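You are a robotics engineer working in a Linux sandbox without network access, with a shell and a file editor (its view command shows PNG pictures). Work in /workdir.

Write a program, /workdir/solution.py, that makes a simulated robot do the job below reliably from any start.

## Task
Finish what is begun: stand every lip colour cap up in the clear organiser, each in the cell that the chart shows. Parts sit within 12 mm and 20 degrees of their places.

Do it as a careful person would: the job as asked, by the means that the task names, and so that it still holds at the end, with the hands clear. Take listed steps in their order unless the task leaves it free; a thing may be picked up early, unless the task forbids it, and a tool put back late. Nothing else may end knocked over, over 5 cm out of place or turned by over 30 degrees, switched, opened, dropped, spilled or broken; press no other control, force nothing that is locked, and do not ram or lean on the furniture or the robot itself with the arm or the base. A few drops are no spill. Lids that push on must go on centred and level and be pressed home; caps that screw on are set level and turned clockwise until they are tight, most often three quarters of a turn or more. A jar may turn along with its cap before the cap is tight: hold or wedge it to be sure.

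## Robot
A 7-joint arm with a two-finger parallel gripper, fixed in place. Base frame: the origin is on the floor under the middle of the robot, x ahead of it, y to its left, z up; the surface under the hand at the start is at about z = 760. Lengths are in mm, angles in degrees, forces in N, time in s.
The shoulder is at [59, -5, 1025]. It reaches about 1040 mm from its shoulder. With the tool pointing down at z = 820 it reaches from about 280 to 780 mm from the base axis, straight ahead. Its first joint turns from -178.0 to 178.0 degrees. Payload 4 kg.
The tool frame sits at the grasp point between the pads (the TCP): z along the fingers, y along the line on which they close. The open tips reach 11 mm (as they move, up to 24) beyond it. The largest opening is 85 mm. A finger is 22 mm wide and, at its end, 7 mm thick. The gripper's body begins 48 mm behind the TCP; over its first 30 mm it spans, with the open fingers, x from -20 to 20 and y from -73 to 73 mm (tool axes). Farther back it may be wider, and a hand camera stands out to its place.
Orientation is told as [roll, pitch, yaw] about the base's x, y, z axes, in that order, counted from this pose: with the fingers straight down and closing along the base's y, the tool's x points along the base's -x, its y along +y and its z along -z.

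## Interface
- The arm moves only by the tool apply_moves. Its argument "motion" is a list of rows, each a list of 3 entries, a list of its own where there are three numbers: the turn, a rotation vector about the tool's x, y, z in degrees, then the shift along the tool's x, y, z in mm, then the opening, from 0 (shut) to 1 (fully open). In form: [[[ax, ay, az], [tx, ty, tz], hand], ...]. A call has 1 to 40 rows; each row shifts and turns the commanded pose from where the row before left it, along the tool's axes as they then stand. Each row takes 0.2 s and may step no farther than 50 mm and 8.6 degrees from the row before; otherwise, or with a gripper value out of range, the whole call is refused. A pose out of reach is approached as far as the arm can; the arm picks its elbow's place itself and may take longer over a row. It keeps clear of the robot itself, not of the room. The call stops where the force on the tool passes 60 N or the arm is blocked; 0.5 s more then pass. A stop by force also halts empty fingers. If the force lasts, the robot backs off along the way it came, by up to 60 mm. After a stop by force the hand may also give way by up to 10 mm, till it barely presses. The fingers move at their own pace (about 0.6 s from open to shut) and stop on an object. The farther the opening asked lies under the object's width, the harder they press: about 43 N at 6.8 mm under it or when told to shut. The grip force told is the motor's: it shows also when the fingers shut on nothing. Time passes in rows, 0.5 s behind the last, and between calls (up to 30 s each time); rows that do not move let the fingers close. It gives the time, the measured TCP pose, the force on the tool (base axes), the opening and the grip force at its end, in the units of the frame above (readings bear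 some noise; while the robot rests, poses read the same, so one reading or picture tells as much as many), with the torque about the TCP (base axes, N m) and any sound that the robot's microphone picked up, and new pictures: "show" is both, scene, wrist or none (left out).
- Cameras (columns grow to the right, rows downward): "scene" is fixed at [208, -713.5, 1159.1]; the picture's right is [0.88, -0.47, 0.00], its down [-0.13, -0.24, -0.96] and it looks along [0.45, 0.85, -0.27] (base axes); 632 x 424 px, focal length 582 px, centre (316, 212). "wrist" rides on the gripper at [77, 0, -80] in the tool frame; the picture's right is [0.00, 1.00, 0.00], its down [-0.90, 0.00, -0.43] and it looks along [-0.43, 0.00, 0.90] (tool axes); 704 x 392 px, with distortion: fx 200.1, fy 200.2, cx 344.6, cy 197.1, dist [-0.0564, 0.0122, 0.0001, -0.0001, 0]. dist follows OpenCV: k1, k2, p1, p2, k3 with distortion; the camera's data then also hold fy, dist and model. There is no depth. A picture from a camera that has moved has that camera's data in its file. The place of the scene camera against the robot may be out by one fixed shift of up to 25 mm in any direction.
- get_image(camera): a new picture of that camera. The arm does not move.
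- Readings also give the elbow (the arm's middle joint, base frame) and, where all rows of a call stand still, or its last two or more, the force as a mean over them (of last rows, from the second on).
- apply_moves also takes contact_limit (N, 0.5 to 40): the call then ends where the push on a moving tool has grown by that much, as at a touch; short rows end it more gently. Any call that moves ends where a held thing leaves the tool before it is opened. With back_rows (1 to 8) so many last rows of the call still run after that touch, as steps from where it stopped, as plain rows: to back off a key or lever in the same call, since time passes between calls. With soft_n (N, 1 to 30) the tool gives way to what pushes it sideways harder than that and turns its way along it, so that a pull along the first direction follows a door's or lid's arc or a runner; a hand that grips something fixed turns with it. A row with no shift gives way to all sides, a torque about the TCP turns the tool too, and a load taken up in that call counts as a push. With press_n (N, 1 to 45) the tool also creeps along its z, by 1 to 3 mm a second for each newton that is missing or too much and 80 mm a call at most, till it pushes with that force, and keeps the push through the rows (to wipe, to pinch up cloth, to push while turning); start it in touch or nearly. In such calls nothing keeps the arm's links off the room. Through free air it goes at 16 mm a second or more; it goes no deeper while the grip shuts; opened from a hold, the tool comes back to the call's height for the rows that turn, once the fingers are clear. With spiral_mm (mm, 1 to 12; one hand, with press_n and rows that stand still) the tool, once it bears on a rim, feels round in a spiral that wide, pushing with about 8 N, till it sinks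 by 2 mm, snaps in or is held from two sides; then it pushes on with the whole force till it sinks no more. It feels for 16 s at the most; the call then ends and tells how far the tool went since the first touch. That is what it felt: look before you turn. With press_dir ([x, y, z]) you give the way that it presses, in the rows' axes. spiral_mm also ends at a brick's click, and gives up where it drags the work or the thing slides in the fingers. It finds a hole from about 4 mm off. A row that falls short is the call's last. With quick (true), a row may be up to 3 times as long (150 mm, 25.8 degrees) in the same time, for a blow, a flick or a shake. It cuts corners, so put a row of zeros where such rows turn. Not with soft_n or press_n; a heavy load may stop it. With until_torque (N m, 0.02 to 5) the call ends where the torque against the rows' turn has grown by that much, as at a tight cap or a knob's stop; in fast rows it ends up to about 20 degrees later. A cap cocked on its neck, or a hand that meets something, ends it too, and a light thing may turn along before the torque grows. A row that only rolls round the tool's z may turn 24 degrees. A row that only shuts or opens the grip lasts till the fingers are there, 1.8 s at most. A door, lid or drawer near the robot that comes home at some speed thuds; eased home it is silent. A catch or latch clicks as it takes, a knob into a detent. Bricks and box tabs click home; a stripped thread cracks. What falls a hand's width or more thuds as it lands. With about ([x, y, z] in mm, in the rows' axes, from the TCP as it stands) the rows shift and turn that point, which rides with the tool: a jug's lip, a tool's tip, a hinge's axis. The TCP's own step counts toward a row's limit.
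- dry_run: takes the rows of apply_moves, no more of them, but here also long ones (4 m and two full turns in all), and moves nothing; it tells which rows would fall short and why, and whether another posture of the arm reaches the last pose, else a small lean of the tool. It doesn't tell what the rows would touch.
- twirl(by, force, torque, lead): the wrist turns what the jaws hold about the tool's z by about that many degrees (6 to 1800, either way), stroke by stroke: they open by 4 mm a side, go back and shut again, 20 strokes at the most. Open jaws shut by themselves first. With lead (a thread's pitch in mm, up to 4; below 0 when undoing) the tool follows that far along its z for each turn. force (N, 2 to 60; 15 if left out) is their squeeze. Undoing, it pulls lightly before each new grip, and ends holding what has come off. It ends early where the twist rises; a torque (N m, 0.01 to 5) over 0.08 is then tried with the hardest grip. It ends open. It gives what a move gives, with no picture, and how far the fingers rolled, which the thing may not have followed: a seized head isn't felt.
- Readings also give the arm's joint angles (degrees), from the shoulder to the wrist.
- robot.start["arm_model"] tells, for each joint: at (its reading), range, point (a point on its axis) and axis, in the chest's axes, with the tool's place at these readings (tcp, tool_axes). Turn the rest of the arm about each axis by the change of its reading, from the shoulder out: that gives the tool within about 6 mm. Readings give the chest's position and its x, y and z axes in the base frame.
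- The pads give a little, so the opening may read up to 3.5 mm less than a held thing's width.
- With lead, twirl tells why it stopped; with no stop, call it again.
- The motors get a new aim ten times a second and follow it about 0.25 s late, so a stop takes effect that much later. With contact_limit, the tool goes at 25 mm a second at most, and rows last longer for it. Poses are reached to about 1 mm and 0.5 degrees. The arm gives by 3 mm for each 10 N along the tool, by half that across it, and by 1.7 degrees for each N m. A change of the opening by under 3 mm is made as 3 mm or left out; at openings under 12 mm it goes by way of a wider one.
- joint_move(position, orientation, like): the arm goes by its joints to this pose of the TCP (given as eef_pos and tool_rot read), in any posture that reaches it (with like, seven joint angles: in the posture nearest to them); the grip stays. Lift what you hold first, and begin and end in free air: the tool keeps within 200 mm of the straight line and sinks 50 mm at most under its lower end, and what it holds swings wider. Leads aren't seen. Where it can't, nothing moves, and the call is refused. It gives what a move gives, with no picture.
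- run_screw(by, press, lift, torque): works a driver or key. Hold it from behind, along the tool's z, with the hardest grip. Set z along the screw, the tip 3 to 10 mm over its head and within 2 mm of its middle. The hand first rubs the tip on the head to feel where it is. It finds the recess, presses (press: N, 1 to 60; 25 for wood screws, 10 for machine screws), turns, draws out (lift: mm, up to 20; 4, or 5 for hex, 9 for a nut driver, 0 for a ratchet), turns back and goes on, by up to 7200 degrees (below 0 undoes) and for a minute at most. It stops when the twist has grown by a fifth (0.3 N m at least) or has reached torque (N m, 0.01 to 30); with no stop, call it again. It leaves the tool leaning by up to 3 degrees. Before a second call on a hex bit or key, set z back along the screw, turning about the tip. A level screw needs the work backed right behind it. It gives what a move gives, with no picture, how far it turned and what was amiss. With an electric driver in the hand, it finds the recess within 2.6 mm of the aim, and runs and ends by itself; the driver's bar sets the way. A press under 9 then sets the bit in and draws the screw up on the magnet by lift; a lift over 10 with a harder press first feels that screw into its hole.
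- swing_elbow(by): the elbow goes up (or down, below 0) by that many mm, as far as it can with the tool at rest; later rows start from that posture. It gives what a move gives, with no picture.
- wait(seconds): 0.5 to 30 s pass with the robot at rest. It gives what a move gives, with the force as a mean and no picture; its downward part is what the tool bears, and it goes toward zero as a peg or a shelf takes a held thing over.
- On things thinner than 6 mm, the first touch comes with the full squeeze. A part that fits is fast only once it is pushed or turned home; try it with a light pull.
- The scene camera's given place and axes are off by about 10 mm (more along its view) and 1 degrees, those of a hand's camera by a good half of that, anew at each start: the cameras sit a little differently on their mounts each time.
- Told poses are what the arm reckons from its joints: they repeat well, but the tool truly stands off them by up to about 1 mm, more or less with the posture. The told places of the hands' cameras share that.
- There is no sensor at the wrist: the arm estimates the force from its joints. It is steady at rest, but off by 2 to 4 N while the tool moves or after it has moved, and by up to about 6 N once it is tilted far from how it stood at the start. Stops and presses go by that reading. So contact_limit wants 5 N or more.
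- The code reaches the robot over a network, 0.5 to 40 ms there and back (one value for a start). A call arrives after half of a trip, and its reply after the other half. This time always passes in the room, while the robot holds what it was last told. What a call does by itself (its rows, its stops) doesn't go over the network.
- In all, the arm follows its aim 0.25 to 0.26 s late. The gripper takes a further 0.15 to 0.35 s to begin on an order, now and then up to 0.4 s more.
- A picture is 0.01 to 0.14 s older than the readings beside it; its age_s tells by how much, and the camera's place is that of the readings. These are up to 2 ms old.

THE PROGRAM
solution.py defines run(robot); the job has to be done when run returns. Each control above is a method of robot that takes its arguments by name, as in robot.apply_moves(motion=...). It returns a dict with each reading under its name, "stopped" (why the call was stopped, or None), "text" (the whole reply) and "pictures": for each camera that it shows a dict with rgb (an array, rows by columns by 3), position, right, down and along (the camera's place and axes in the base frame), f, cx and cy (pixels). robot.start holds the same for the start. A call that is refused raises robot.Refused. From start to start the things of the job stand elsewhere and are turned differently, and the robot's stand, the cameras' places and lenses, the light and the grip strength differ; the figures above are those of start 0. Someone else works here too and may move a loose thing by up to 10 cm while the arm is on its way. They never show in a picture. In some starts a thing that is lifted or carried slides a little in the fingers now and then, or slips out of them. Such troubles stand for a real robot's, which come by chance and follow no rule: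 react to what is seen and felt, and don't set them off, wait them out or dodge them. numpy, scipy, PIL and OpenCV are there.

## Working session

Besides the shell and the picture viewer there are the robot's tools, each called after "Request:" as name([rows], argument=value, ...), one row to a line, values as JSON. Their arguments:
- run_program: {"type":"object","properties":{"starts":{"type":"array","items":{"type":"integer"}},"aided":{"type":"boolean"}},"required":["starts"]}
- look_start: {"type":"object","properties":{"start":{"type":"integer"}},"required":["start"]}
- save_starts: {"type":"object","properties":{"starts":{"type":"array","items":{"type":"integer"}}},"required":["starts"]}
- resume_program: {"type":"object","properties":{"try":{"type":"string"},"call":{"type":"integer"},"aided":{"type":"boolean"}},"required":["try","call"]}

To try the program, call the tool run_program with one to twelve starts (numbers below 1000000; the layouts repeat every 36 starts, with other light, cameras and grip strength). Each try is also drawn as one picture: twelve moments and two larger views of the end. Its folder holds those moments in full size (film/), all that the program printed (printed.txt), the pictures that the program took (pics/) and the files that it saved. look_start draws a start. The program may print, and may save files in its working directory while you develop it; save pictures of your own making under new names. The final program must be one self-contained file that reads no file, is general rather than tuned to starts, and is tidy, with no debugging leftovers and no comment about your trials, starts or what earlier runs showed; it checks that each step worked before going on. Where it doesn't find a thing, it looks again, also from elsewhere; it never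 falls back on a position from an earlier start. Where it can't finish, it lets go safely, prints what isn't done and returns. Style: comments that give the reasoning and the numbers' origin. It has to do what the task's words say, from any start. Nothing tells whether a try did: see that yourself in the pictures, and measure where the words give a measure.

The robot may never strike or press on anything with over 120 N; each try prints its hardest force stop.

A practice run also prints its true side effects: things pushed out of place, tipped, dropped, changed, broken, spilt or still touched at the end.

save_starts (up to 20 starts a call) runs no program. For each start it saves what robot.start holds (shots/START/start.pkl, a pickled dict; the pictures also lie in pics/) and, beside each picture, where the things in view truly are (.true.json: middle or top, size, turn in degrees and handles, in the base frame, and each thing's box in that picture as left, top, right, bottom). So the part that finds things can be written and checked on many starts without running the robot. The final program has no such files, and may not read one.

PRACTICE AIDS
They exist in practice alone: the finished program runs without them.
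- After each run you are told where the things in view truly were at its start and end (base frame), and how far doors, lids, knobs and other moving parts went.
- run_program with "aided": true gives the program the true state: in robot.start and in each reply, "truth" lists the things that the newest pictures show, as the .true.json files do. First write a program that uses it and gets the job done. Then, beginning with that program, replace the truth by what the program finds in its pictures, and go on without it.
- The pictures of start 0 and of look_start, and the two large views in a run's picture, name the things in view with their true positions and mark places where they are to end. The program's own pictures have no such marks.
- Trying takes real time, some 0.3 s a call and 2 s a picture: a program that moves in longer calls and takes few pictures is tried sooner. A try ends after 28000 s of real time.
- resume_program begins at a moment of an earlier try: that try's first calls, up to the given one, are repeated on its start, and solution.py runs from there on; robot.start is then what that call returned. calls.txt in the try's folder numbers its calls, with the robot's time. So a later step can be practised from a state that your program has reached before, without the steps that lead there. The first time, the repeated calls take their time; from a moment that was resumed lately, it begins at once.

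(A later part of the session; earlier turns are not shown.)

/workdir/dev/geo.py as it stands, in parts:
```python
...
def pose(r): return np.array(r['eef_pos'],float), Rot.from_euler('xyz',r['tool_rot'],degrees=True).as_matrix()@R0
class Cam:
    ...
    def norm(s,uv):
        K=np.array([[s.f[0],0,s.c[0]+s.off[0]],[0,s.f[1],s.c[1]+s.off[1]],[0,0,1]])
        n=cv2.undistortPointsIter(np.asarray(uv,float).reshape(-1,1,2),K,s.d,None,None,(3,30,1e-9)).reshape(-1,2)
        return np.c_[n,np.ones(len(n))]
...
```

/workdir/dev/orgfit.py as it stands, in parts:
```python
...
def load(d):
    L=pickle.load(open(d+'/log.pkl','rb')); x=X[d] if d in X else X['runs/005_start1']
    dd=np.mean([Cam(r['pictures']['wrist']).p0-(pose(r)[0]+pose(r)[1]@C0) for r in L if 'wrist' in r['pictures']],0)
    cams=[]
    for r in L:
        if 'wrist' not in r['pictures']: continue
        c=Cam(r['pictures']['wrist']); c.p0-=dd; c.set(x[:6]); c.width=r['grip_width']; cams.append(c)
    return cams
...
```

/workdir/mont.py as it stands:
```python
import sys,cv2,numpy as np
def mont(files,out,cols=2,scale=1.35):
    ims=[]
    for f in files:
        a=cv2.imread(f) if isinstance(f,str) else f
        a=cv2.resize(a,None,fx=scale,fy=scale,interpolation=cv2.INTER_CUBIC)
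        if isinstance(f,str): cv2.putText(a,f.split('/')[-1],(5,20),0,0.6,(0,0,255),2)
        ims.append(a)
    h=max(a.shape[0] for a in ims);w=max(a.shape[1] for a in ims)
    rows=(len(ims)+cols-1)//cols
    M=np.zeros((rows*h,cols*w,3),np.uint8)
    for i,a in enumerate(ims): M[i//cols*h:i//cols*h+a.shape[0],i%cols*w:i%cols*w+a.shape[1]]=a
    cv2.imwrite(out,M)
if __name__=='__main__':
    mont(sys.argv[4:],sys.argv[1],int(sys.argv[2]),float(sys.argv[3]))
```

```bash
cd /workdir; cut -c1-260 runs/008_start19/trace.txt | sed 's/wall [0-9.]* //; s/stopped in row/SR/; s/: the force on the tool changed.*/ contact/'; ls runs/008_start19/pics | grep png | tr '\n' ' '
```

```text
1 [ 600.    0. 1020.][0. 0. 0.] clock 2.7 [600.5, 0.2, 1020.4] [0.0, 0.1, 0.0] F [-0.2, -2.2, 0.2] w 85.1 0.1 J [-6.4, 33.9, -12.1, 65.0, 6.8, 81.8, 175.4] STOP None
2 [667.7 183.4 950. ][-189.    0.    0.] clock 8.8 [667.6, 183.8, 950.6] [-0.1, -0.1, 170.8] F [1.9, -1.4, 0.8] w 20.0 0.2 J [26.7, 51.2, 28.4, 47.2, -22.0, 85.7, -15.4] STOP None
3 [667.7 183.4 810.4][-189.    0.    0.] clock 10.3 [668.3, 183.5, 810.0] [0.2, 0.3, 171.3] F [1.2, -2.0, 0.7] w 20.0 0.0 J [27.6, 57.9, 25.5, 59.9, -23.2, 66.5, -12.4] STOP None
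4 [667.7 183.4 785.4][-189.    0.    0.] clock 12.1 [668.4, 183.9, 789.3] [-0.1, 0.1, 170.9] F [-0.7, 0.2, 6.0] w 20.7 0.1 J [27.2, 59.4, 24.9, 60.5, -23.8, 64.4, -12.3] STOP None
5 [668.4 183.9 789.3][-189.    0.    0.] clock 13.4 [668.9, 185.4, 790.1] [-0.1, 0.1, 171.0] F [-0.1, 0.7, 7.7] w 15.6 14.8 J [27.3, 59.5, 24.9, 60.2, -23.7, 64.6, -12.5] STOP None
6 [667.7 183.4 855.4][-189.    0.    0.] clock 14.6 [667.1, 180.9, 850.7] [0.2, -0.2, 170.9] F [1.7, -2.2, -1.9] w 15.6 15.1 J [27.7, 55.5, 27.1, 57.5, -23.1, 72.0, -12.9] STOP None
7 [520.  183.4 880. ][-189.    0.    0.] clock 16.1 [519.4, 183.7, 879.8] [-0.1, 0.0, 171.3] F [1.1, -1.5, -0.2] w 15.6 15.3 J [39.7, 36.4, 29.0, 91.8, -20.2, 57.1, -13.0] STOP None
8 [520. 250. 880.][-189.    0.    0.] clock 17.3 [520.5, 249.2, 880.3] [-0.1, 0.0, 170.8] F [0.2, -1.3, -1.1] w 15.6 14.8 J [44.9, 39.5, 28.3, 85.3, -20.5, 60.3, -21.0] STOP None
9 [590.  350.  845.7][-180.    0.    0.] clock 18.6 [589.6, 350.4, 845.2] [0.2, -0.1, 179.8] F [-0.3, -2.0, -0.8] w 15.6 15.3 J [43.3, 55.6, 24.1, 57.3, -20.8, 70.9, -22.1] STOP None
10 [590.  350.  793.7][-180.    0.    0.] clock 19.8 [590.4, 350.3, 793.8] [0.0, 0.2, -179.8] F [0.3, -1.5, 0.6] w 15.6 14.9 J [43.7, 59.0, 24.3, 60.5, -22.9, 64.6, -20.2] STOP None
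11 [590.  350.  785.7][-180.    0.    0.] clock 20.8 [590.5, 350.1, 790.1] [-0.1, 0.2, -179.7] F [1.4, -1.0, 6.0] w 15.6 14.7 J [43.6, 59.2, 24.1, 60.7, -22.9, 64.1, -20.0] STOP None
12 [590.5 350.1 790.1][-180.    0.    0.] clock 22.6 [590.1, 350.3, 786.3] [0.0, -0.6, 179.8] F [0.3, -0.5, 0.1] w 28.1 0.1 J [43.2, 60.0, 23.9, 59.7, -23.1, 65.1, -20.5] STOP None
13 [590.  350.  835.7][-180.    0.    0.] clock 23.7 [589.6, 349.0, 835.4] [0.0, 0.1, 179.7] F [1.0, -1.2, -1.3] w 28.1 0.1 J [43.6, 56.0, 24.6, 58.7, -21.6, 69.2, -21.5] STOP None
14 [546.  350.  851.1][-180.   62.    0.] clock 26.2 [545.9, 350.7, 850.8] [-0.3, 62.0, -179.9] F [1.2, -0.3, 1.2] w 28.1 0.0 J [96.6, 67.0, 60.2, 115.6, -28.5, -11.2, -45.6] STOP None
15 [546.  350.  801.1][-180.   62.    0.] clock 27.4 [546.5, 349.1, 801.2] [-0.2, 62.0, 179.7] F [2.4, 1.3, 1.7] w 28.1 0.1 J [95.3, 73.5, 56.7, 114.1, -31.9, -13.8, -48.2] STOP None
16 [546.  350.  781.1][-180.   62.    0.] clock 28.9 [546.0, 350.6, 781.0] [0.5, 62.3, -179.7] F [0.8, 0.9, 0.2] w 28.1 0.0 J [94.9, 76.0, 54.9, 112.9, -37.0, -14.8, -45.2] STOP None
17 [546.  350.6 781. ][-180.   62.    0.] clock 30.3 [546.0, 350.5, 781.0] [-0.3, 61.9, 179.6] F [0.8, 1.8, 0.2] w 16.1 13.7 J [94.5, 75.4, 54.4, 113.1, -36.6, -15.1, -45.3] STOP None
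18 [546.  350.5 841. ][-180.   62.    0.] clock 31.4 [545.8, 350.2, 841.4] [0.4, 61.8, -179.4] F [1.7, -0.4, -1.2] w 16.1 14.5 J [95.9, 67.5, 58.6, 115.3, -33.2, -11.9, -41.2] STOP None
19 [520. 250. 950.][-180.   20.    0.] clock 33.4 [519.6, 250.4, 950.0] [-0.1, 20.2, -179.9] F [0.7, 0.2, -0.7] w 16.1 13.5 J [61.1, 26.1, 37.3, 100.3, -9.1, 40.6, -23.1] STOP None
20 [560. 100. 960.][  0. -28.   0.] clock 39.1 [560.0, 99.5, 960.7] [-0.4, -28.2, 0.0] F [1.0, 1.0, -0.8] w 16.1 14.1 J [10.1, 17.0, -7.2, 111.3, 23.3, 26.5, 144.8] STOP None
21 [673.   26.7 907. ][ -1.2 -28.    0. ] clock 40.9 [672.8, 27.1, 905.4] [0.2, -27.7, -1.3] F [1.0, -0.5, -0.7] w 16.1 13.7 J [-4.2, 33.4, -11.6, 96.4, 21.1, 24.4, 157.6] STOP None
22 [673.   26.7 906. ][ -1.2 -28.    0. ] clock 42.0 [672.7, 27.4, 905.6] [-0.2, -28.0, -1.1] F [1.6, -0.3, 0.0] w 16.1 13.8 J [-3.5, 33.2, -10.8, 96.8, 21.5, 23.8, 157.0] STOP None
23 [673.   26.7 842. ][ -1.2 -28.    0. ] clock 45.2 [673.4, 27.1, 854.1] [0.2, -28.5, -1.2] F [0.7, -1.4, 0.8] w 16.1 14.0 J [-1.2, 37.8, -7.0, 100.2, 24.6, 14.9, 153.3] STOP SR 2 contact
24 [673.4  27.1 855.1][ -1.2 -28.    0. ] clock 46.2 [673.1, 26.1, 854.8] [0.3, -27.8, -1.3] F [1.0, -0.1, 0.4] w 16.1 14.0 J [-2.0, 37.9, -8.0, 99.5, 24.4, 16.4, 153.9] STOP None
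25 [673.1  26.1 854.8][ -1.2 -28.    0. ] clock 47.5 [673.1, 26.2, 854.9] [-0.1, -27.4, -1.1] F [0.2, -0.3, 0.9] w 22.1 0.1 J [-1.8, 37.9, -8.0, 99.1, 24.4, 17.2, 153.9] STOP None
26 [650.1  26.7 899.3][ -1.2 -28.    0. ] clock 49.2 [649.5, 27.1, 898.9] [-0.1, -28.1, -1.1] F [1.2, 0.4, -0.9] w 22.1 0.1 J [-3.5, 31.4, -10.6, 102.0, 23.9, 20.4, 154.2] STOP None
27 [520. 100. 980.][0. 0. 0.] clock 51.0 [520.0, 100.8, 980.0] [0.0, -0.5, -0.2] F [1.8, 0.1, -1.5] w 22.1 0.0 J [-0.9, 26.4, -20.0, 86.5, 9.6, 68.4, 159.1] STOP None
28 [670.7 164.3 950. ][-188.    0.    0.] clock 56.9 [670.3, 163.9, 947.3] [0.0, -0.5, 172.3] F [-0.5, -0.7, 0.5] w 16.1 0.1 J [23.5, 50.7, 23.9, 47.8, -18.5, 84.9, -13.7] STOP None
29 [670.7 164.3 810.4][-188.    0.    0.] clock 58.5 [671.5, 164.2, 810.3] [-0.1, 0.2, 171.8] F [1.1, -1.1, 0.5] w 16.1 0.0 J [24.9, 57.3, 23.4, 60.7, -21.4, 65.7, -10.9] STOP None
30 [670.7 164.3 785.4][-188.    0.    0.] clock 60.4 [670.8, 163.6, 793.6] [0.0, 0.2, 171.8] F [-0.1, -1.3, -0.1] w 16.3 0.1 J [24.8, 58.3, 22.9, 61.6, -21.6, 63.6, -10.6] STOP SR 2 contact
31 [670.8 163.6 793.6][-188.    0.    0.] clock 61.7 [671.0, 163.2, 794.9] [0.0, 0.3, 171.8] F [0.7, -3.3, 1.8] w 4.8 0.8 J [24.8, 58.2, 22.9, 61.5, -21.5, 63.8, -10.7] STOP None
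32 [670.7 164.3 855.4][-188.    0.    0.] clock 62.9 [670.7, 164.3, 854.2] [0.1, 0.0, 172.3] F [0.3, -0.8, -0.8] w 4.4 0.0 J [24.6, 54.5, 23.3, 57.7, -19.8, 71.2, -11.7] STOP None
33 [520.  164.3 880. ][-188.    0.    0.] clock 64.4 [519.3, 164.9, 879.9] [-0.2, 0.1, 171.7] F [1.6, -0.7, -0.6] w 4.4 0.0 J [35.7, 35.0, 25.4, 93.2, -17.5, 55.6, -12.7] STOP None
34 [520. 250. 880.][-188.    0.    0.] clock 65.5 [520.5, 251.1, 879.5] [0.3, -0.3, 172.2] F [-0.1, -1.5, 0.2] w 4.4 0.0 J [42.8, 39.4, 24.4, 84.5, -17.4, 60.3, -22.4] STOP None
35 [590.  350.  845.7][-180.    0.    0.] clock 66.9 [590.0, 349.5, 846.5] [-0.1, 0.1, 179.9] F [-0.2, -0.8, -1.2] w 4.4 0.3 J [41.9, 55.0, 20.8, 57.6, -18.1, 70.1, -23.4] STOP None
36 [590.  350.  793.7][-180.    0.    0.] clock 68.0 [590.1, 349.8, 794.2] [-0.1, 0.1, 179.8] F [-0.5, -1.3, -0.8] w 4.4 0.1 J [41.7, 58.4, 19.8, 60.4, -18.8, 63.9, -22.8] STOP None
37 [590.  350.  785.7][-180.    0.    0.] clock 69.1 [590.1, 349.9, 784.7] [-0.1, 0.0, -179.7] F [0.1, -1.2, 0.5] w 4.4 0.1 J [42.3, 59.3, 21.0, 60.8, -20.3, 63.1, -21.4] STOP None
38 [590.1 349.9 784.7][-180.    0.    0.] clock 70.4 [589.8, 349.9, 785.4] [0.1, -0.2, 179.9] F [0.0, -2.1, -1.0] w 24.4 0.0 J [42.3, 59.5, 21.1, 60.2, -20.2, 63.8, -21.9] STOP None
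39 [590.  350.  835.7][-180.    0.    0.] clock 71.6 [590.4, 350.3, 835.5] [-0.1, 0.0, 179.9] F [0.8, -1.0, -1.0] w 24.4 0.1 J [42.2, 55.8, 21.5, 58.1, -19.0, 69.1, -22.8] STOP None
40 [536.3 350.  851.1][-180.   62.    0.] clock 74.1 [535.9, 350.1, 850.8] [0.3, 62.2, -179.5] F [2.3, 0.1, 0.5] w 24.4 0.0 J [98.6, 67.8, 61.4, 116.5, -27.6, -10.3, -47.7] STOP None
41 [536.3 350.  801.1][-180.   62.    0.] clock 75.3 [536.9, 349.7, 800.4] [-0.3, 62.0, 179.6] F [1.2, 0.3, 0.6] w 24.4 0.1 J [97.0, 74.1, 57.4, 114.9, -31.0, -13.2, -50.4] STOP None
42 [536.3 350.  781.1][-180.   62.    0.] clock 76.8 [536.0, 350.2, 781.8] [-0.3, 62.0, 179.6] F [0.8, 0.9, 1.3] w 24.4 0.1 J [96.8, 76.5, 56.2, 114.2, -32.3, -13.9, -51.3] STOP None
43 [536.  350.2 781.8][-180.   62.    0.] clock 78.1 [535.8, 350.5, 781.7] [0.3, 61.8, -179.5] F [0.5, 0.4, 0.6] w 5.3 0.1 J [96.6, 76.2, 55.9, 114.3, -31.7, -14.2, -51.1] STOP None
44 [535.8 350.5 841.7][-180.   62.    0.] clock 79.3 [535.9, 349.9, 842.1] [0.2, 61.9, 180.0] F [1.3, 2.1, 0.9] w 5.3 0.0 J [98.3, 68.7, 60.7, 116.1, -29.1, -10.2, -47.3] STOP None
45 [520. 250. 950.][-180.   20.    0.] clock 81.2 [520.7, 250.3, 950.3] [0.2, 20.3, -179.7] F [0.9, -1.2, -0.6] w 5.3 0.1 J [60.3, 26.0, 35.8, 100.0, -7.5, 40.6, -24.4] STOP None
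46 [560. 100. 960.][  0. -28.   0.] clock 87.0 [559.1, 99.9, 959.6] [0.3, -28.0, -0.3] F [0.7, 0.0, -0.7] w 5.3 0.0 J [7.5, 17.2, -10.1, 111.4, 24.1, 26.5, 144.1] STOP None
47 [695.7  25.7 936.3][ -1.2 -28.    0. ] clock 88.7 [695.9, 25.8, 935.6] [-0.3, -27.9, -1.1] F [0.6, -0.6, -1.8] w 5.3 0.0 J [-4.7, 33.6, -12.6, 89.6, 19.3, 30.8, 160.3] STOP None
48 [695.7  25.7 935.3][ -1.2 -28.    0. ] clock 89.9 [695.7, 25.9, 935.8] [-0.3, -27.9, -1.1] F [0.8, -0.7, -1.8] w 5.3 0.0 J [-4.6, 33.5, -12.6, 89.7, 19.3, 30.8, 160.3] STOP None
49 [695.7  25.7 861.3][ -1.2 -28.    0. ] clock 93.6 [695.4, 26.6, 859.9] [0.5, -27.9, -1.1] F [0.2, -0.4, 1.7] w 5.3 0.1 J [-4.0, 39.8, -10.9, 94.5, 25.1, 19.9, 154.6] STOP None
50 [695.4  26.6 860.9][ -1.2 -28.    0. ] clock 94.5 [695.7, 26.1, 862.0] [0.1, -28.3, -1.4] F [1.3, -0.5, -0.8] w 5.3 0.0 J [-2.9, 39.4, -9.8, 94.8, 25.4, 19.5, 153.6] STOP None
51 [695.7  26.1 862. ][ -1.2 -28.    0. ] clock 95.9 [695.7, 26.1, 862.0] [-0.3, -27.9, -1.2] F [-0.6, -0.5, -0.4] w 19.1 0.0 J [-2.7, 39.5, -9.7, 94.3, 25.4, 20.4, 153.6] STOP None
52 [672.3  26.9 906.2][ -1.2 -28.    0. ] clock 97.6 [672.2, 27.5, 906.1] [0.0, -28.2, -0.9] F [1.4, -1.5, -0.5] w 19.1 0.1 J [-5.5, 33.4, -13.5, 97.0, 24.4, 23.8, 155.0] STOP None
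53 [520. 100. 980.][0. 0. 0.] clock 99.4 [520.3, 99.5, 980.2] [0.2, 0.0, -0.3] F [0.5, -1.2, -0.5] w 19.1 0.1 J [-3.1, 27.2, -23.0, 85.9, 10.8, 69.1, 158.2] STOP None
54 [532.6 -96.1 950. ][-97.   0.   0.] clock 102.7 [534.1, -96.2, 950.5] [-0.4, -0.2, -97.0] F [0.3, -0.3, 0.1] w 25.3 0.1 J [-10.7, 28.6, 1.2, 86.7, -0.4, 65.1, 94.9] STOP None
55 [532.6 -96.1 810.3][-97.   0.   0.] clock 104.3 [532.5, -96.2, 811.0] [-0.1, 0.2, -97.0] F [0.4, 0.0, -0.3] w 25.3 0.1 J [-10.7, 39.4, 1.6, 97.4, -1.7, 43.3, 96.3] STOP None
56 [532.6 -96.1 785.3][-97.   0.   0.] clock 106.1 [532.8, -95.9, 785.0] [0.3, -0.1, -97.0] F [0.1, -1.7, 1.6] w 24.8 0.0 J [-10.5, 41.9, 1.6, 98.8, -1.5, 39.0, 95.9] STOP None
57 [532.8 -95.9 785. ][-97.   0.   0.] clock 107.4 [532.7, -95.5, 785.2] [0.1, 0.1, -97.0] F [1.7, -0.3, 0.9] w 16.8 16.5 J [-10.7, 42.0, 1.4, 98.5, -1.6, 39.4, 96.0] STOP None
58 [532.6 -96.1 855.3][-97.   0.   0.] clock 108.5 [532.8, -96.2, 855.6] [-0.1, 0.0, -96.9] F [0.7, -1.8, -0.3] w 16.8 16.4 J [-9.9, 35.2, 2.7, 95.0, -2.0, 49.9, 96.5] STOP None
59 [520.  -96.1 880. ][-97.   0.   0.] clock 109.5 [519.9, -95.7, 879.6] [-0.2, 0.0, -96.9] F [1.0, -0.3, 0.0] w 16.8 16.6 J [-10.2, 31.9, 2.6, 96.0, -1.7, 52.3, 96.5] STOP None
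60 [520. 250. 880.][-97.   0.   0.] clock 112.6 [520.5, 249.3, 879.2] [0.2, -0.2, -97.0] F [-0.3, -2.2, -2.0] w 16.8 16.3 J [29.2, 37.8, 1.3, 84.6, -0.6, 57.6, 55.1] STOP None
61 [590.  350.  845.6][-20.   0.   0.] clock 116.2 [589.2, 351.0, 844.7] [0.3, 0.0, -20.2] F [-0.2, -1.2, -0.5] w 16.8 16.8 J [26.1, 55.7, -17.8, 57.0, 15.6, 69.1, 117.8] STOP None
62 [590.  350.  793.6][-20.   0.   0.] clock 117.4 [589.8, 350.0, 794.8] [-0.1, 0.2, -19.7] F [0.5, -0.7, -0.5] w 16.8 16.4 J [26.8, 59.2, -15.7, 58.9, 14.9, 63.9, 118.6] STOP None
63 [590.  350.  785.6][-20.   0.   0.] clock 118.5 [590.0, 350.3, 784.9] [-0.4, -0.3, -20.2] F [0.0, -1.3, -0.1] w 16.8 16.3 J [27.2, 59.8, -15.2, 59.3, 15.2, 62.8, 117.7] STOP None
64 [590.  350.3 784.9][-20.   0.   0.] clock 119.8 [590.3, 349.9, 785.2] [0.3, 0.0, -20.2] F [0.2, -0.6, 0.7] w 28.8 0.1 J [26.7, 59.6, -15.5, 59.9, 15.0, 62.0, 118.0] STOP None
65 [590.  350.  835.6][-20.   0.   0.] clock 121.0 [590.0, 349.7, 835.3] [0.0, 0.1, -19.7] F [1.4, -1.5, -0.6] w 28.8 0.1 J [26.6, 56.4, -16.5, 57.1, 14.6, 68.4, 119.0] STOP None
66 [539.9 368.2 851.1][-200.   62.    0.] clock 126.9 [539.6, 368.1, 851.6] [0.1, 62.0, 160.1] F [1.8, 0.2, 0.1] w 28.8 0.1 J [50.2, 58.5, -23.2, 92.0, -89.1, -79.5, 34.5] STOP None
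67 [539.9 368.2 801.1][-200.   62.    0.] clock 128.1 [540.4, 368.7, 800.9] [0.1, 62.0, 160.1] F [1.1, -0.8, -0.1] w 28.8 0.1 J [51.3, 64.3, -21.3, 90.8, -86.8, -78.3, 30.0] STOP None
68 [539.9 368.2 781.1][-200.   62.    0.] clock 129.6 [539.8, 367.9, 781.2] [0.1, 62.0, 160.2] F [0.3, 0.1, 0.6] w 28.8 0.1 J [51.7, 66.5, -20.6, 90.3, -86.0, -77.8, 28.2] STOP None
69 [539.8 367.9 781.2][-200.   62.    0.] clock 130.9 [539.9, 367.9, 781.3] [0.1, 62.0, 160.1] F [0.5, 0.5, 0.8] w 16.8 13.5 J [51.7, 66.5, -20.6, 90.3, -86.0, -77.8, 28.2] STOP None
70 [539.9 367.9 841.3][-200.   62.    0.] clock 132.1 [540.0, 367.9, 841.6] [0.1, 62.0, 160.1] F [1.2, 1.0, -1.6] w 16.8 13.2 J [50.4, 59.6, -22.9, 92.0, -88.6, -79.2, 33.5] STOP None
71 [520. 250. 950.][-200.   20.    0.] clock 134.0 [519.6, 249.6, 949.1] [-0.2, 19.9, 159.7] F [1.7, -0.8, -0.6] w 16.8 13.8 J [7.9, 35.6, -48.9, 92.8, -129.1, -64.5, 86.3] STOP None
72 [560. 100. 960.][  0. -28.   0.] clock 137.6 [536.4, 182.6, 953.2] [0.2, -1.4, -110.6] F [-0.5, -1.4, 0.2] w 16.8 13.6 J [-9.2, 77.8, -114.4, 78.9, -98.2, -117.3, 175.2] STOP None
000_scene.png 000_wrist.png 004_wrist.png 006_wrist.png 007_wrist.png 016_wrist.png 019_scene.png 019_wrist.png 021_scene.png 021_wrist.png 022_wrist.png 026_scene.png 026_wrist.png 028_scene.png 028_wrist.png 030_wrist.png 031_scene.png 031_wrist.png 032_wrist.png 035_wrist.png 037_wrist.png 038_wrist.png 047_wrist.png 050_scene.png 050_wrist.png 052_scene.png 052_wrist.png 053_wrist.png 057_scene.png 057_wrist.png 059_scene.png 059_wrist.png 061_wrist.png 062_scene.png 062_wrist.png 063_wrist.png 065_wrist.png 068_wrist.png 069_wrist.png 078_wrist.png 081_scene.png 081_wrist.png 083_scene.png 083_wrist.png 084_wrist.png 
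```

View /workdir/runs/008_start19/film.png

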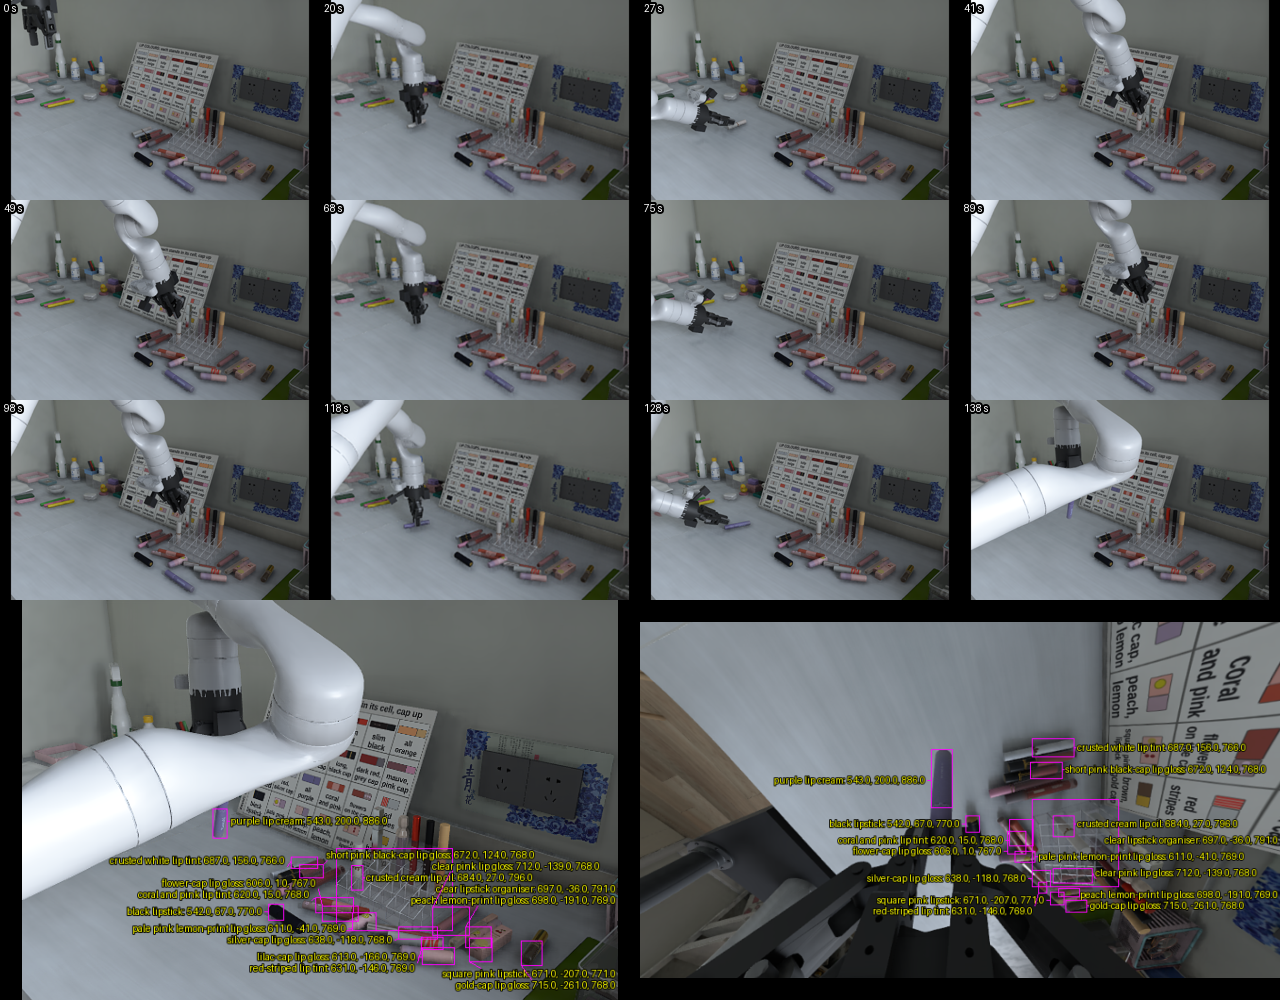

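```bash
cd /workdir; python - <<'E'
import pickle,json,numpy as np,cv2
s=pickle.load(open('shots/0/start.pkl','rb'))
print([k for k in s]); print(s['arm_model'])
L=pickle.load(open('runs/008_start19/log.pkl','rb')); print(L[23]['text'][:1200]); print([k for k in L[23]])
ims=[]
for n in range(36):
    th={}
    for c in('scene','wrist'):
        for t in json.load(open(f'shots/{n}/pics/000_{c}.true.json'))['things']: th[t['name']]=t
    im=np.full((200,300,3),255,np.uint8)
    def px(x,y): return (int(150-y/3),int(200-(x-300)/3))
    for k,t in th.items():
        c=np.array(t['centre'][:2]); a=np.radians(t['yaw']+90); u=np.array([np.cos(a),np.sin(a)]); v=np.array([-u[1],u[0]])
        if 'organiser' in k:
            cv2.polylines(im,[np.array([px(*(c+u*i*51+v*j*76)) for i,j in((1,1),(1,-1),(-1,-1),(-1,1))])],True,(255,0,0),1)
        else:
            f=c-u*t['size'][2]/2; cv2.line(im,px(*f),px(*(f+u*85)),(0,0,0),3); cv2.circle(im,px(*(f+u*85)),2,(0,0,255),-1)
    cv2.putText(im,str(n),(3,15),0,.5,(0,128,0)); cv2.rectangle(im,(0,0),(299,199),(128,128,128)); ims.append(im)
cv2.imwrite('/tmp/a.png',np.vstack([np.hstack(ims[i:i+6]) for i in range(0,36,6)]))
E
```

```text
['stopped', 'text', 'clock', 'eef_pos', 'tool_rot', 'wrist_force', 'ft_torque', 'grip_width', 'gripper_force', 'joint angles', 'elbow', 'chest position', 'chest axes', 'pictures', 'arm_model']
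{'at': [-11.52, 27.12, 35.78, 70.61, -15.48, 86.89, -134.95], 'range': [[-175.0, 175.0], [-126.0, 126.0], [-175.0, 175.0], [2.0, 145.0], [-175.0, 175.0], [-117.0, 117.0], [-175.0, 175.0]], 'point': [[60.0, 0.0, -128.4], [58.9, -5.3, 0.0], [151.6, -30.7, 187.2], [249.9, -45.4, 372.8], [401.3, -188.3, 360.0], [476.1, -263.0, 354.3], [476.3, -263.0, 186.9]], 'axis': [[0.0, 0.0, 1.0], [0.1996, 0.9799, 0.0], [-0.4467, 0.091, -0.89], [0.6719, 0.691, -0.2666], [-0.7056, 0.7066, 0.0533], [0.7076, 0.7066, -0.0001], [-0.0006, 0.0007, 1.0]], 'slides': [False, False, False, False, False, False, False], 'tcp': [476.4, -263.1, 44.8], 'tool_axes': [[-1.0, -0.0002, -0.0006], [-0.0002, 1.0, -0.0007], [0.0006, -0.0007, -1.0]]}
clock: 45.2
eef_pos: [673.4, 27.1, 854.1]
tool_rot: [0.2, -28.5, -1.2]
wrist_force: [0.7, -1.4, 0.8]
ft_torque: [0.16, 0.17, 0.2]
grip_width: 16.1
gripper_force: 14.0
joint angles: [-1.2, 37.8, -7.0, 100.2, 24.6, 14.9, 153.3]
elbow: [317.1, -11.0, 1358.0]
joints allow a turn about the tool's z of: [360.0, -60.0]
chest position: [0.1, 0.1, 1024.8]
chest axes: [[1.0, 0.0, 0.0], [0.0, 1.0, 0.0], [0.0, 0.0, 1.0]]
stopped in row 2: the force on the tool changed by as much as was asked; the commanded pose now lies on the row's line, as far along as the tool got
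['stopped', 'text', 'clock', 'eef_pos', 'tool_rot', 'wrist_force', 'ft_torque', 'grip_width', 'gripper_force', 'joint angles', 'elbow', "joints allow a turn about the tool's z of", 'chest position', 'chest axes', 'stopped in row 2', 'truth', 'pictures']
```

View /tmp/a.png

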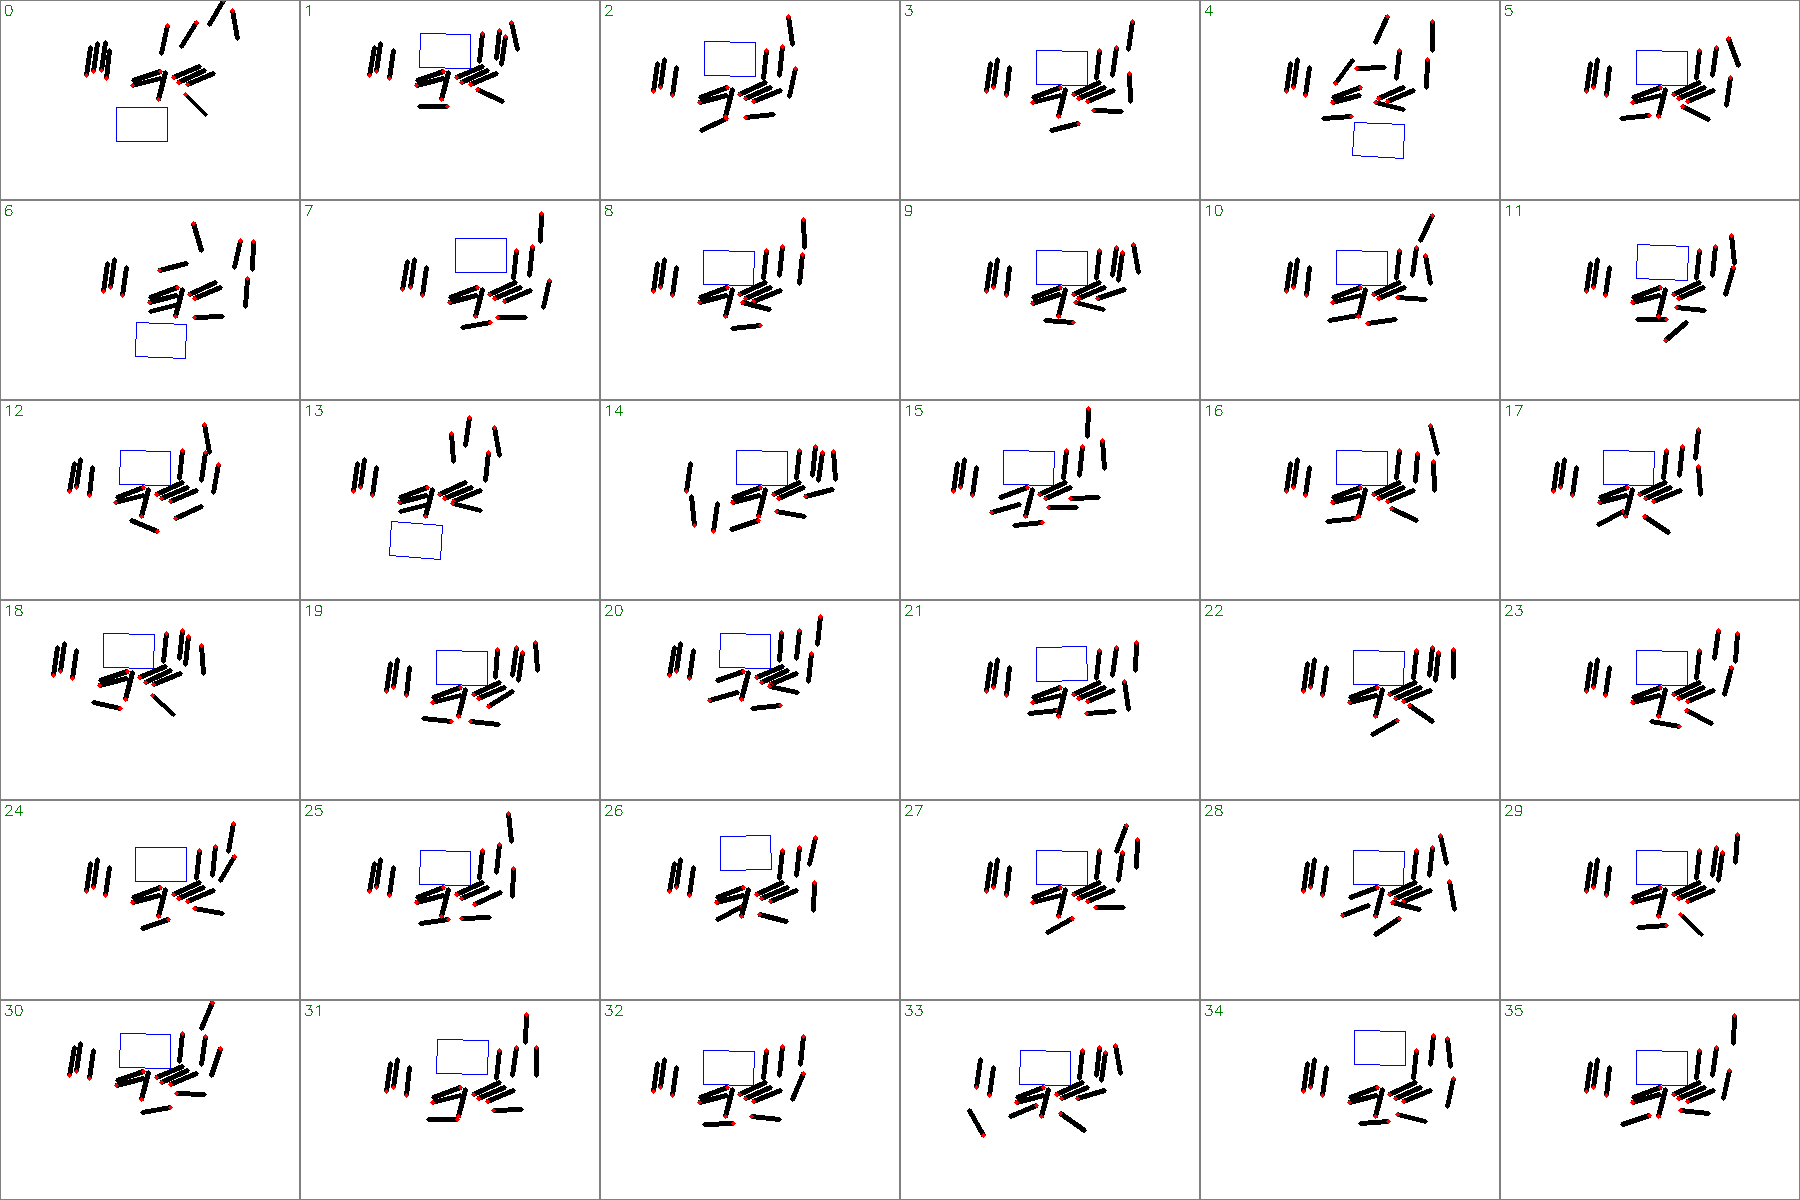

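```bash
mkdir -p /workdir/src; cd /workdir; cat > src/a_head.py <<'E'
"""Stand every lip colour cap up in its cell of the clear organiser.

Lengths are in mm, angles in degrees and forces in N, in the robot's base frame unless said otherwise.
"""
import itertools
import math
from dataclasses import dataclass, replace

import cv2
import numpy as np
from scipy.ndimage import distance_transform_edt, gaussian_filter1d, map_coordinates
from scipy.optimize import least_squares, linear_sum_assignment
from scipy.spatial.transform import Rotation

TABLE = 760.0
UP = np.array([0.0, 0.0, 1.0])
E
cat > src/b_geometry.py <<'E'
# ---------------------------------------------------------------- poses and the arm

FINGERS_DOWN = np.diag([-1.0, 1.0, -1.0])       # the tool's axes at roll, pitch, yaw = 0
UPPER_ARM, FOREARM, WRIST_TO_TCP = 420.8, 314.4, 309.5      # distances between the points of the arm's model
JOINT_LIMITS = np.array([175, 126, 175, 145, 175, 117, 175])


def turn(axis, degrees):
    """Rotation matrix (or a stack of them) about 'x', 'y' or 'z'."""
    angle = np.radians(degrees)
    i = "xyz".index(axis)
    j, k = (i + 1) % 3, (i + 2) % 3
    matrix = np.zeros(np.shape(angle) + (3, 3))
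    matrix[..., i, i] = 1
    matrix[..., j, j] = matrix[..., k, k] = np.cos(angle)
    matrix[..., k, j] = np.sin(angle)
    matrix[..., j, k] = -np.sin(angle)
    return matrix


def level(heading):
    """Horizontal unit vector with this heading."""
    return turn("z", heading)[..., 0]


def bearing(vector):
    return math.degrees(math.atan2(vector[1], vector[0]))


def wrap(angle):
    return (angle + 180) % 360 - 180


def unit(vector):
    return vector / np.linalg.norm(vector, axis=-1, keepdims=True)


def attitude(yaw, pitch=0.0, roll=0.0):
    """Tool axes: at yaw 0 the camera is on the robot's side, pitch > 0 swings the fingers toward the camera's
    side, and roll leans the hand about the level line between the pads."""
    return turn("z", yaw) @ turn("x", roll) @ turn("y", pitch) @ FINGERS_DOWN


@dataclass
class Pose:
    at: np.ndarray
    axes: np.ndarray

    @staticmethod
    def read(reply):
        axes = Rotation.from_euler("xyz", reply["tool_rot"], degrees=True).as_matrix() @ FINGERS_DOWN
        return Pose(np.array(reply["eef_pos"], float), axes)

    def to_base(self, points):
        return points @ self.axes.T + self.at

    def to_own(self, points):
        return (points - self.at) @ self.axes

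    def moved(self, shift):
        return Pose(self.at + shift, self.axes)


class Arm:
    """Shoulder, elbow and wrist as ideal ball, hinge and ball. That is true to about 2 degrees: enough to choose
    a posture, which the robot then solves exactly."""

    def __init__(self, start):
        points = np.array(start["arm_model"]["point"])
        self.shoulder = np.array(start["chest position"]) + [points[0, 0], points[0, 1], points[1, 2]]

    def forward(self, joints):
        """The tool's pose, the elbow and the wrist at these joint angles."""
        upper = turn("z", joints[0]) @ turn("y", joints[1])
        lower = upper @ turn("z", -joints[2]) @ turn("y", joints[3])
        tool = lower @ turn("z", -joints[4]) @ turn("y", joints[5]) @ turn("z", 180 - joints[6])
        elbow = self.shoulder + UPPER_ARM * upper[:, 2]
        wrist = elbow + FOREARM * lower[:, 2]
        return Pose(wrist + WRIST_TO_TCP * tool[:, 2], tool), elbow, wrist

    def posture(self, pose, near=None):
        """(joint angles, awkwardness) of the plainest elbow-up posture at this pose; None where there is none
        that leaves the joints 6 degrees of play."""
        reach = pose.at - WRIST_TO_TCP * pose.axes[:, 2] - self.shoulder
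        span = np.linalg.norm(reach)
        if not 265 < span < 722:        # the elbow bends from 139 down to 22 degrees
            return None
        along = reach / span
        top = unit(UP - along * along[2])
        swivel = np.arange(-40, 41, 4.0)
        out = np.outer(np.cos(np.radians(swivel)), top) + np.outer(np.sin(np.radians(swivel)), np.cross(along, top))
        ahead = (UPPER_ARM ** 2 - FOREARM ** 2 + span ** 2) / (2 * span)
        elbow = ahead * along + math.sqrt(UPPER_ARM ** 2 - ahead ** 2) * out
        side = np.where(elbow[:, :2] @ reach[:2] < 0, -1, 1)        # the upper arm may lean backward
        j1 = np.degrees(np.arctan2(side * elbow[:, 1], side * elbow[:, 0]))
        j2 = side * np.degrees(np.arccos(elbow[:, 2] / UPPER_ARM))
        upper = turn("z", j1) @ turn("y", j2)
        forearm = np.einsum("nji,nj->ni", upper, (reach - elbow) / FOREARM)
        j3 = -np.degrees(np.arctan2(forearm[:, 1], forearm[:, 0]))
        j4 = np.degrees(np.arccos(forearm[:, 2]))
        rest = (upper @ turn("z", -j3) @ turn("y", j4)).transpose(0, 2, 1) @ pose.axes
        options = []
        for flip in (1, -1):
            j5 = -np.degrees(np.arctan2(flip * rest[:, 1, 2], flip * rest[:, 0, 2]))
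            j6 = flip * np.degrees(np.arccos(np.clip(rest[:, 2, 2], -1, 1)))
            j7 = wrap(180 - np.degrees(np.arctan2(flip * rest[:, 2, 1], -flip * rest[:, 2, 0])))
            options.append(np.stack([j1, j2, j3, j4, j5, j6, j7], axis=1))
        options = np.concatenate(options)
        play = (JOINT_LIMITS - abs(options))[:, [0, 1, 2, 4, 5, 6]].min(axis=1)
        cost = (np.tile(swivel, 2) / 25) ** 2 + (options[:, 4] / 90) ** 2 + (np.maximum(0, 25 - play) / 12) ** 2
        cost[play < 6] = np.inf
        travel = 0 if near is None else abs(options - near).max(axis=1) / 150
        best = np.argmin(cost + travel)
        return (options[best], cost[best]) if np.isfinite(cost[best]) else None
E
cat > /tmp/t.py <<'E'
exec(open('src/a_head.py').read()+open('src/b_geometry.py').read())
import pickle,time
np.set_printoptions(suppress=True,precision=1,linewidth=200)
L=pickle.load(open('runs/008_start19/log.pkl','rb')); A=Arm(L[0]); print(A.shoulder)
for r in L[::7]:
    p=Pose.read(r); f=A.forward(r['joint angles'])[0]
    q=A.posture(p,np.array(r['joint angles']))
    print((f.at-p.at), round(np.degrees(Rotation.from_matrix(f.axes.T@p.axes).magnitude()),1), np.array(r['joint angles']), q and q[0], q and round(q[1],2), q and np.linalg.norm(A.forward(q[0])[0].axes-p.axes).round(3))
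for x in(430,470,520,560,600,660,740):
  for y in(-150,0,150):
    q=A.posture(Pose(np.array([x,y,860.]),attitude(0,-28))); print(x,y,q and q[0],q and round(q[1],2))
print({(tuple(pickle.load(open(f'shots/{n}/start.pkl','rb'))['chest position'])[2]//2*2) for n in range(36)})
E
python /tmp/t.py
```

```text
[  60.1    0.1 1024.8]
[ 1.  -0.8  0.6] 0.1 [ 43.5  22.2   0.8  68.7  -0.3  89.2 137.3] [ 43.2  22.2   0.   68.8   0.   89.1 136.8] 0.0 0.0
[-4.5 -3.1  3.2] 0.1 [ 39.7  36.4  29.   91.8 -20.2  57.1 -13. ] [ 26.   34.6   6.7  91.   -4.8  54.6 -26.4] 0.03 0.0
[-4.7 -4.7 10.2] 0.1 [ 96.6  67.   60.2 115.6 -28.5 -11.2 -45.6] [ 58.6  49.5  -0.  114.2 -67.2 -54.5  16.8] 0.56 0.0
[ 2.1 -0.6 -1.2] 0.1 [ -4.2  33.4 -11.6  96.4  21.1  24.4 157.6] [ -5.7  33.3 -14.   96.8  24.4  24.8 154.7] 0.33 0.0
[-3.5 -1.1  3.5] 0.1 [ 23.5  50.7  23.9  47.8 -18.5  84.9 -13.7] [ 16.7  50.    4.9  47.1  -4.   83.5 -20.8] 0.03 0.0
[-1.6 -1.6  3.5] 0.1 [ 41.9  55.   20.8  57.6 -18.1  70.1 -23.4] [ 35.4  54.3   4.8  57.2  -4.2  68.5 -31.1] 0.03 0.0
[-4.1 -3.5 10.6] 0.0 [ 96.8  76.5  56.2 114.2 -32.3 -13.9 -51.3] [ 60.   59.5  -0.  112.8 -63.9 -58.4   7.7] 0.5 0.0
[ 2.2 -2.1 -1.4] 0.1 [ -4.   39.8 -10.9  94.5  25.1  19.9 154.6] [ -4.7  39.6 -12.3  95.   27.7  20.1 152.2] 0.23 0.0
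[-0.7 -1.   0.3] 0.1 [-10.5  41.9   1.6  98.8  -1.5  39.   95.9] [-11.4  42.   -0.   98.7   0.1  39.   94.3] 0.0 0.0
[ 1.8  0.3 -2.7] 0.1 [ 27.2  59.8 -15.2  59.3  15.2  62.8 117.7] [ 31.7  58.7  -4.7  59.7   5.1  61.9 123.3] 0.03 0.0
[ 1.3  1.9 -4.6] 0.1 [ 50.4  59.6 -22.9  92.  -88.6 -79.2  33.5] [ 58.4  57.   -9.5  92.6 -95.6 -69.8  33.9] 1.23 0.0
430 -150 [-33.8  19.8  -0.  136.3 -89.7  15.1 -59.7] 0.99
430 0 None None
430 150 [ 33.7  19.8  -0.  136.3  89.8  15.1  59.7] 1.0
470 -150 [ -51.2   24.7  -27.9  130.4  -31.8    2.7 -120.5] 0.36
470 0 [  -8.9   19.7  -11.1  137.2  -40.9   -6.1 -138.8] 0.23
470 150 [ 51.1  24.7  27.9 130.5  31.7   2.7 120.6] 0.35
520 -150 [ -38.3   27.1  -17.   122.6  -33.5    6.8 -122.7] 0.24
520 0 [ -7.4  23.7  -9.5 128.6 -89.1  -3.9 -90.2] 1.01
520 150 [ 38.3  27.1  17.  122.6  33.5   6.8 122.7] 0.24
560 -150 [ -34.3   30.1  -15.5  116.   -17.     9.2 -141.3] 0.14
560 0 [ -6.4  26.9  -8.5 121.5  46.6   5.4 134.3] 0.29
560 150 [ 34.2  30.1  15.5 116.   16.9   9.2 141.4] 0.14
600 -150 [ -25.9   32.7   -7.2  108.9  -25.3   13.4 -135.9] 0.1
600 0 [   5.5   30.3    7.7  114.2  -27.2    8.6 -153.9] 0.22
600 150 [ 25.8  32.7   7.2 109.   25.3  13.4 135.9] 0.1
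660 -150 [ -22.4   38.    -6.3   97.6  -14.6   18.5 -148.9] 0.05
660 0 [   8.9   36.1   13.3  102.5  -29.7   15.8 -153.2] 0.28
660 150 [ 22.4  38.    6.4  97.6  14.6  18.5 148.9] 0.05
740 -150 [ -15.7   45.7   -0.    80.4  -15.9   27.7 -152. ] 0.06
740 0 [  12.9   45.3   22.4   85.3  -35.5   27.1 -152.2] 0.6
740 150 [ 15.7  45.7   0.   80.4  15.8  27.7 152. ] 0.06
{1024.0}
```

```bash
cd /workdir; cat > /tmp/t.py <<'E'
exec(open('src/a_head.py').read()+open('src/b_geometry.py').read())
import pickle,time
np.set_printoptions(suppress=True,precision=3,linewidth=200)
for d in ('008_start19','005_start6'):
  L=pickle.load(open(f'runs/{d}/log.pkl','rb')); o=[]
  for r in L:
    if 'wrist' in r['pictures']:
        w=r['pictures']['wrist']; p=Pose.read(r); A=np.array([w['right'],w['down'],w['along']]).T
        o.append(np.r_[p.to_own(np.array(w['position'])),Rotation.from_matrix(p.axes.T@A).as_euler('xyz',degrees=True), p.axes@(p.to_own(np.array(w['position']))-[77.1,0,-80.6])])
  o=np.array(o); print(o.mean(0),o.std(0),sep='\n')
print({k:v for k,v in w.items() if k!='rgb'})
E
python /tmp/t.py; python mont.py /tmp/a.png 3 0.9 runs/008_start19/pics/{016,019,021,022,026,028,030,031,032}_wrist.png
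```

```text
[ 77.007  -0.013 -80.229 -25.478   0.006  90.001   0.744  -0.007   0.02 ]
[0.625 0.219 0.367 0.065 0.061 0.039 0.346 0.155 0.15 ]
[ 77.307   0.137 -80.588 -25.495  -0.     90.029   0.515  -0.461   0.102]
[0.548 0.427 0.093 0.037 0.03  0.026 0.116 0.198 0.109]
{'position': array([ 574.4,  -25.2, 1080.6]), 'right': array([ 0.985, -0.175, -0.001]), 'down': array([-0.158, -0.889,  0.43 ]), 'along': array([-0.076, -0.423, -0.903]), 'f': 200.1, 'cx': 344.6, 'cy': 197.1, 'fy': 200.2, 'dist': array([-0.056,  0.012,  0.   , -0.   ,  0.   ]), 'model': 'radial', 'age_s': 0.095}
```

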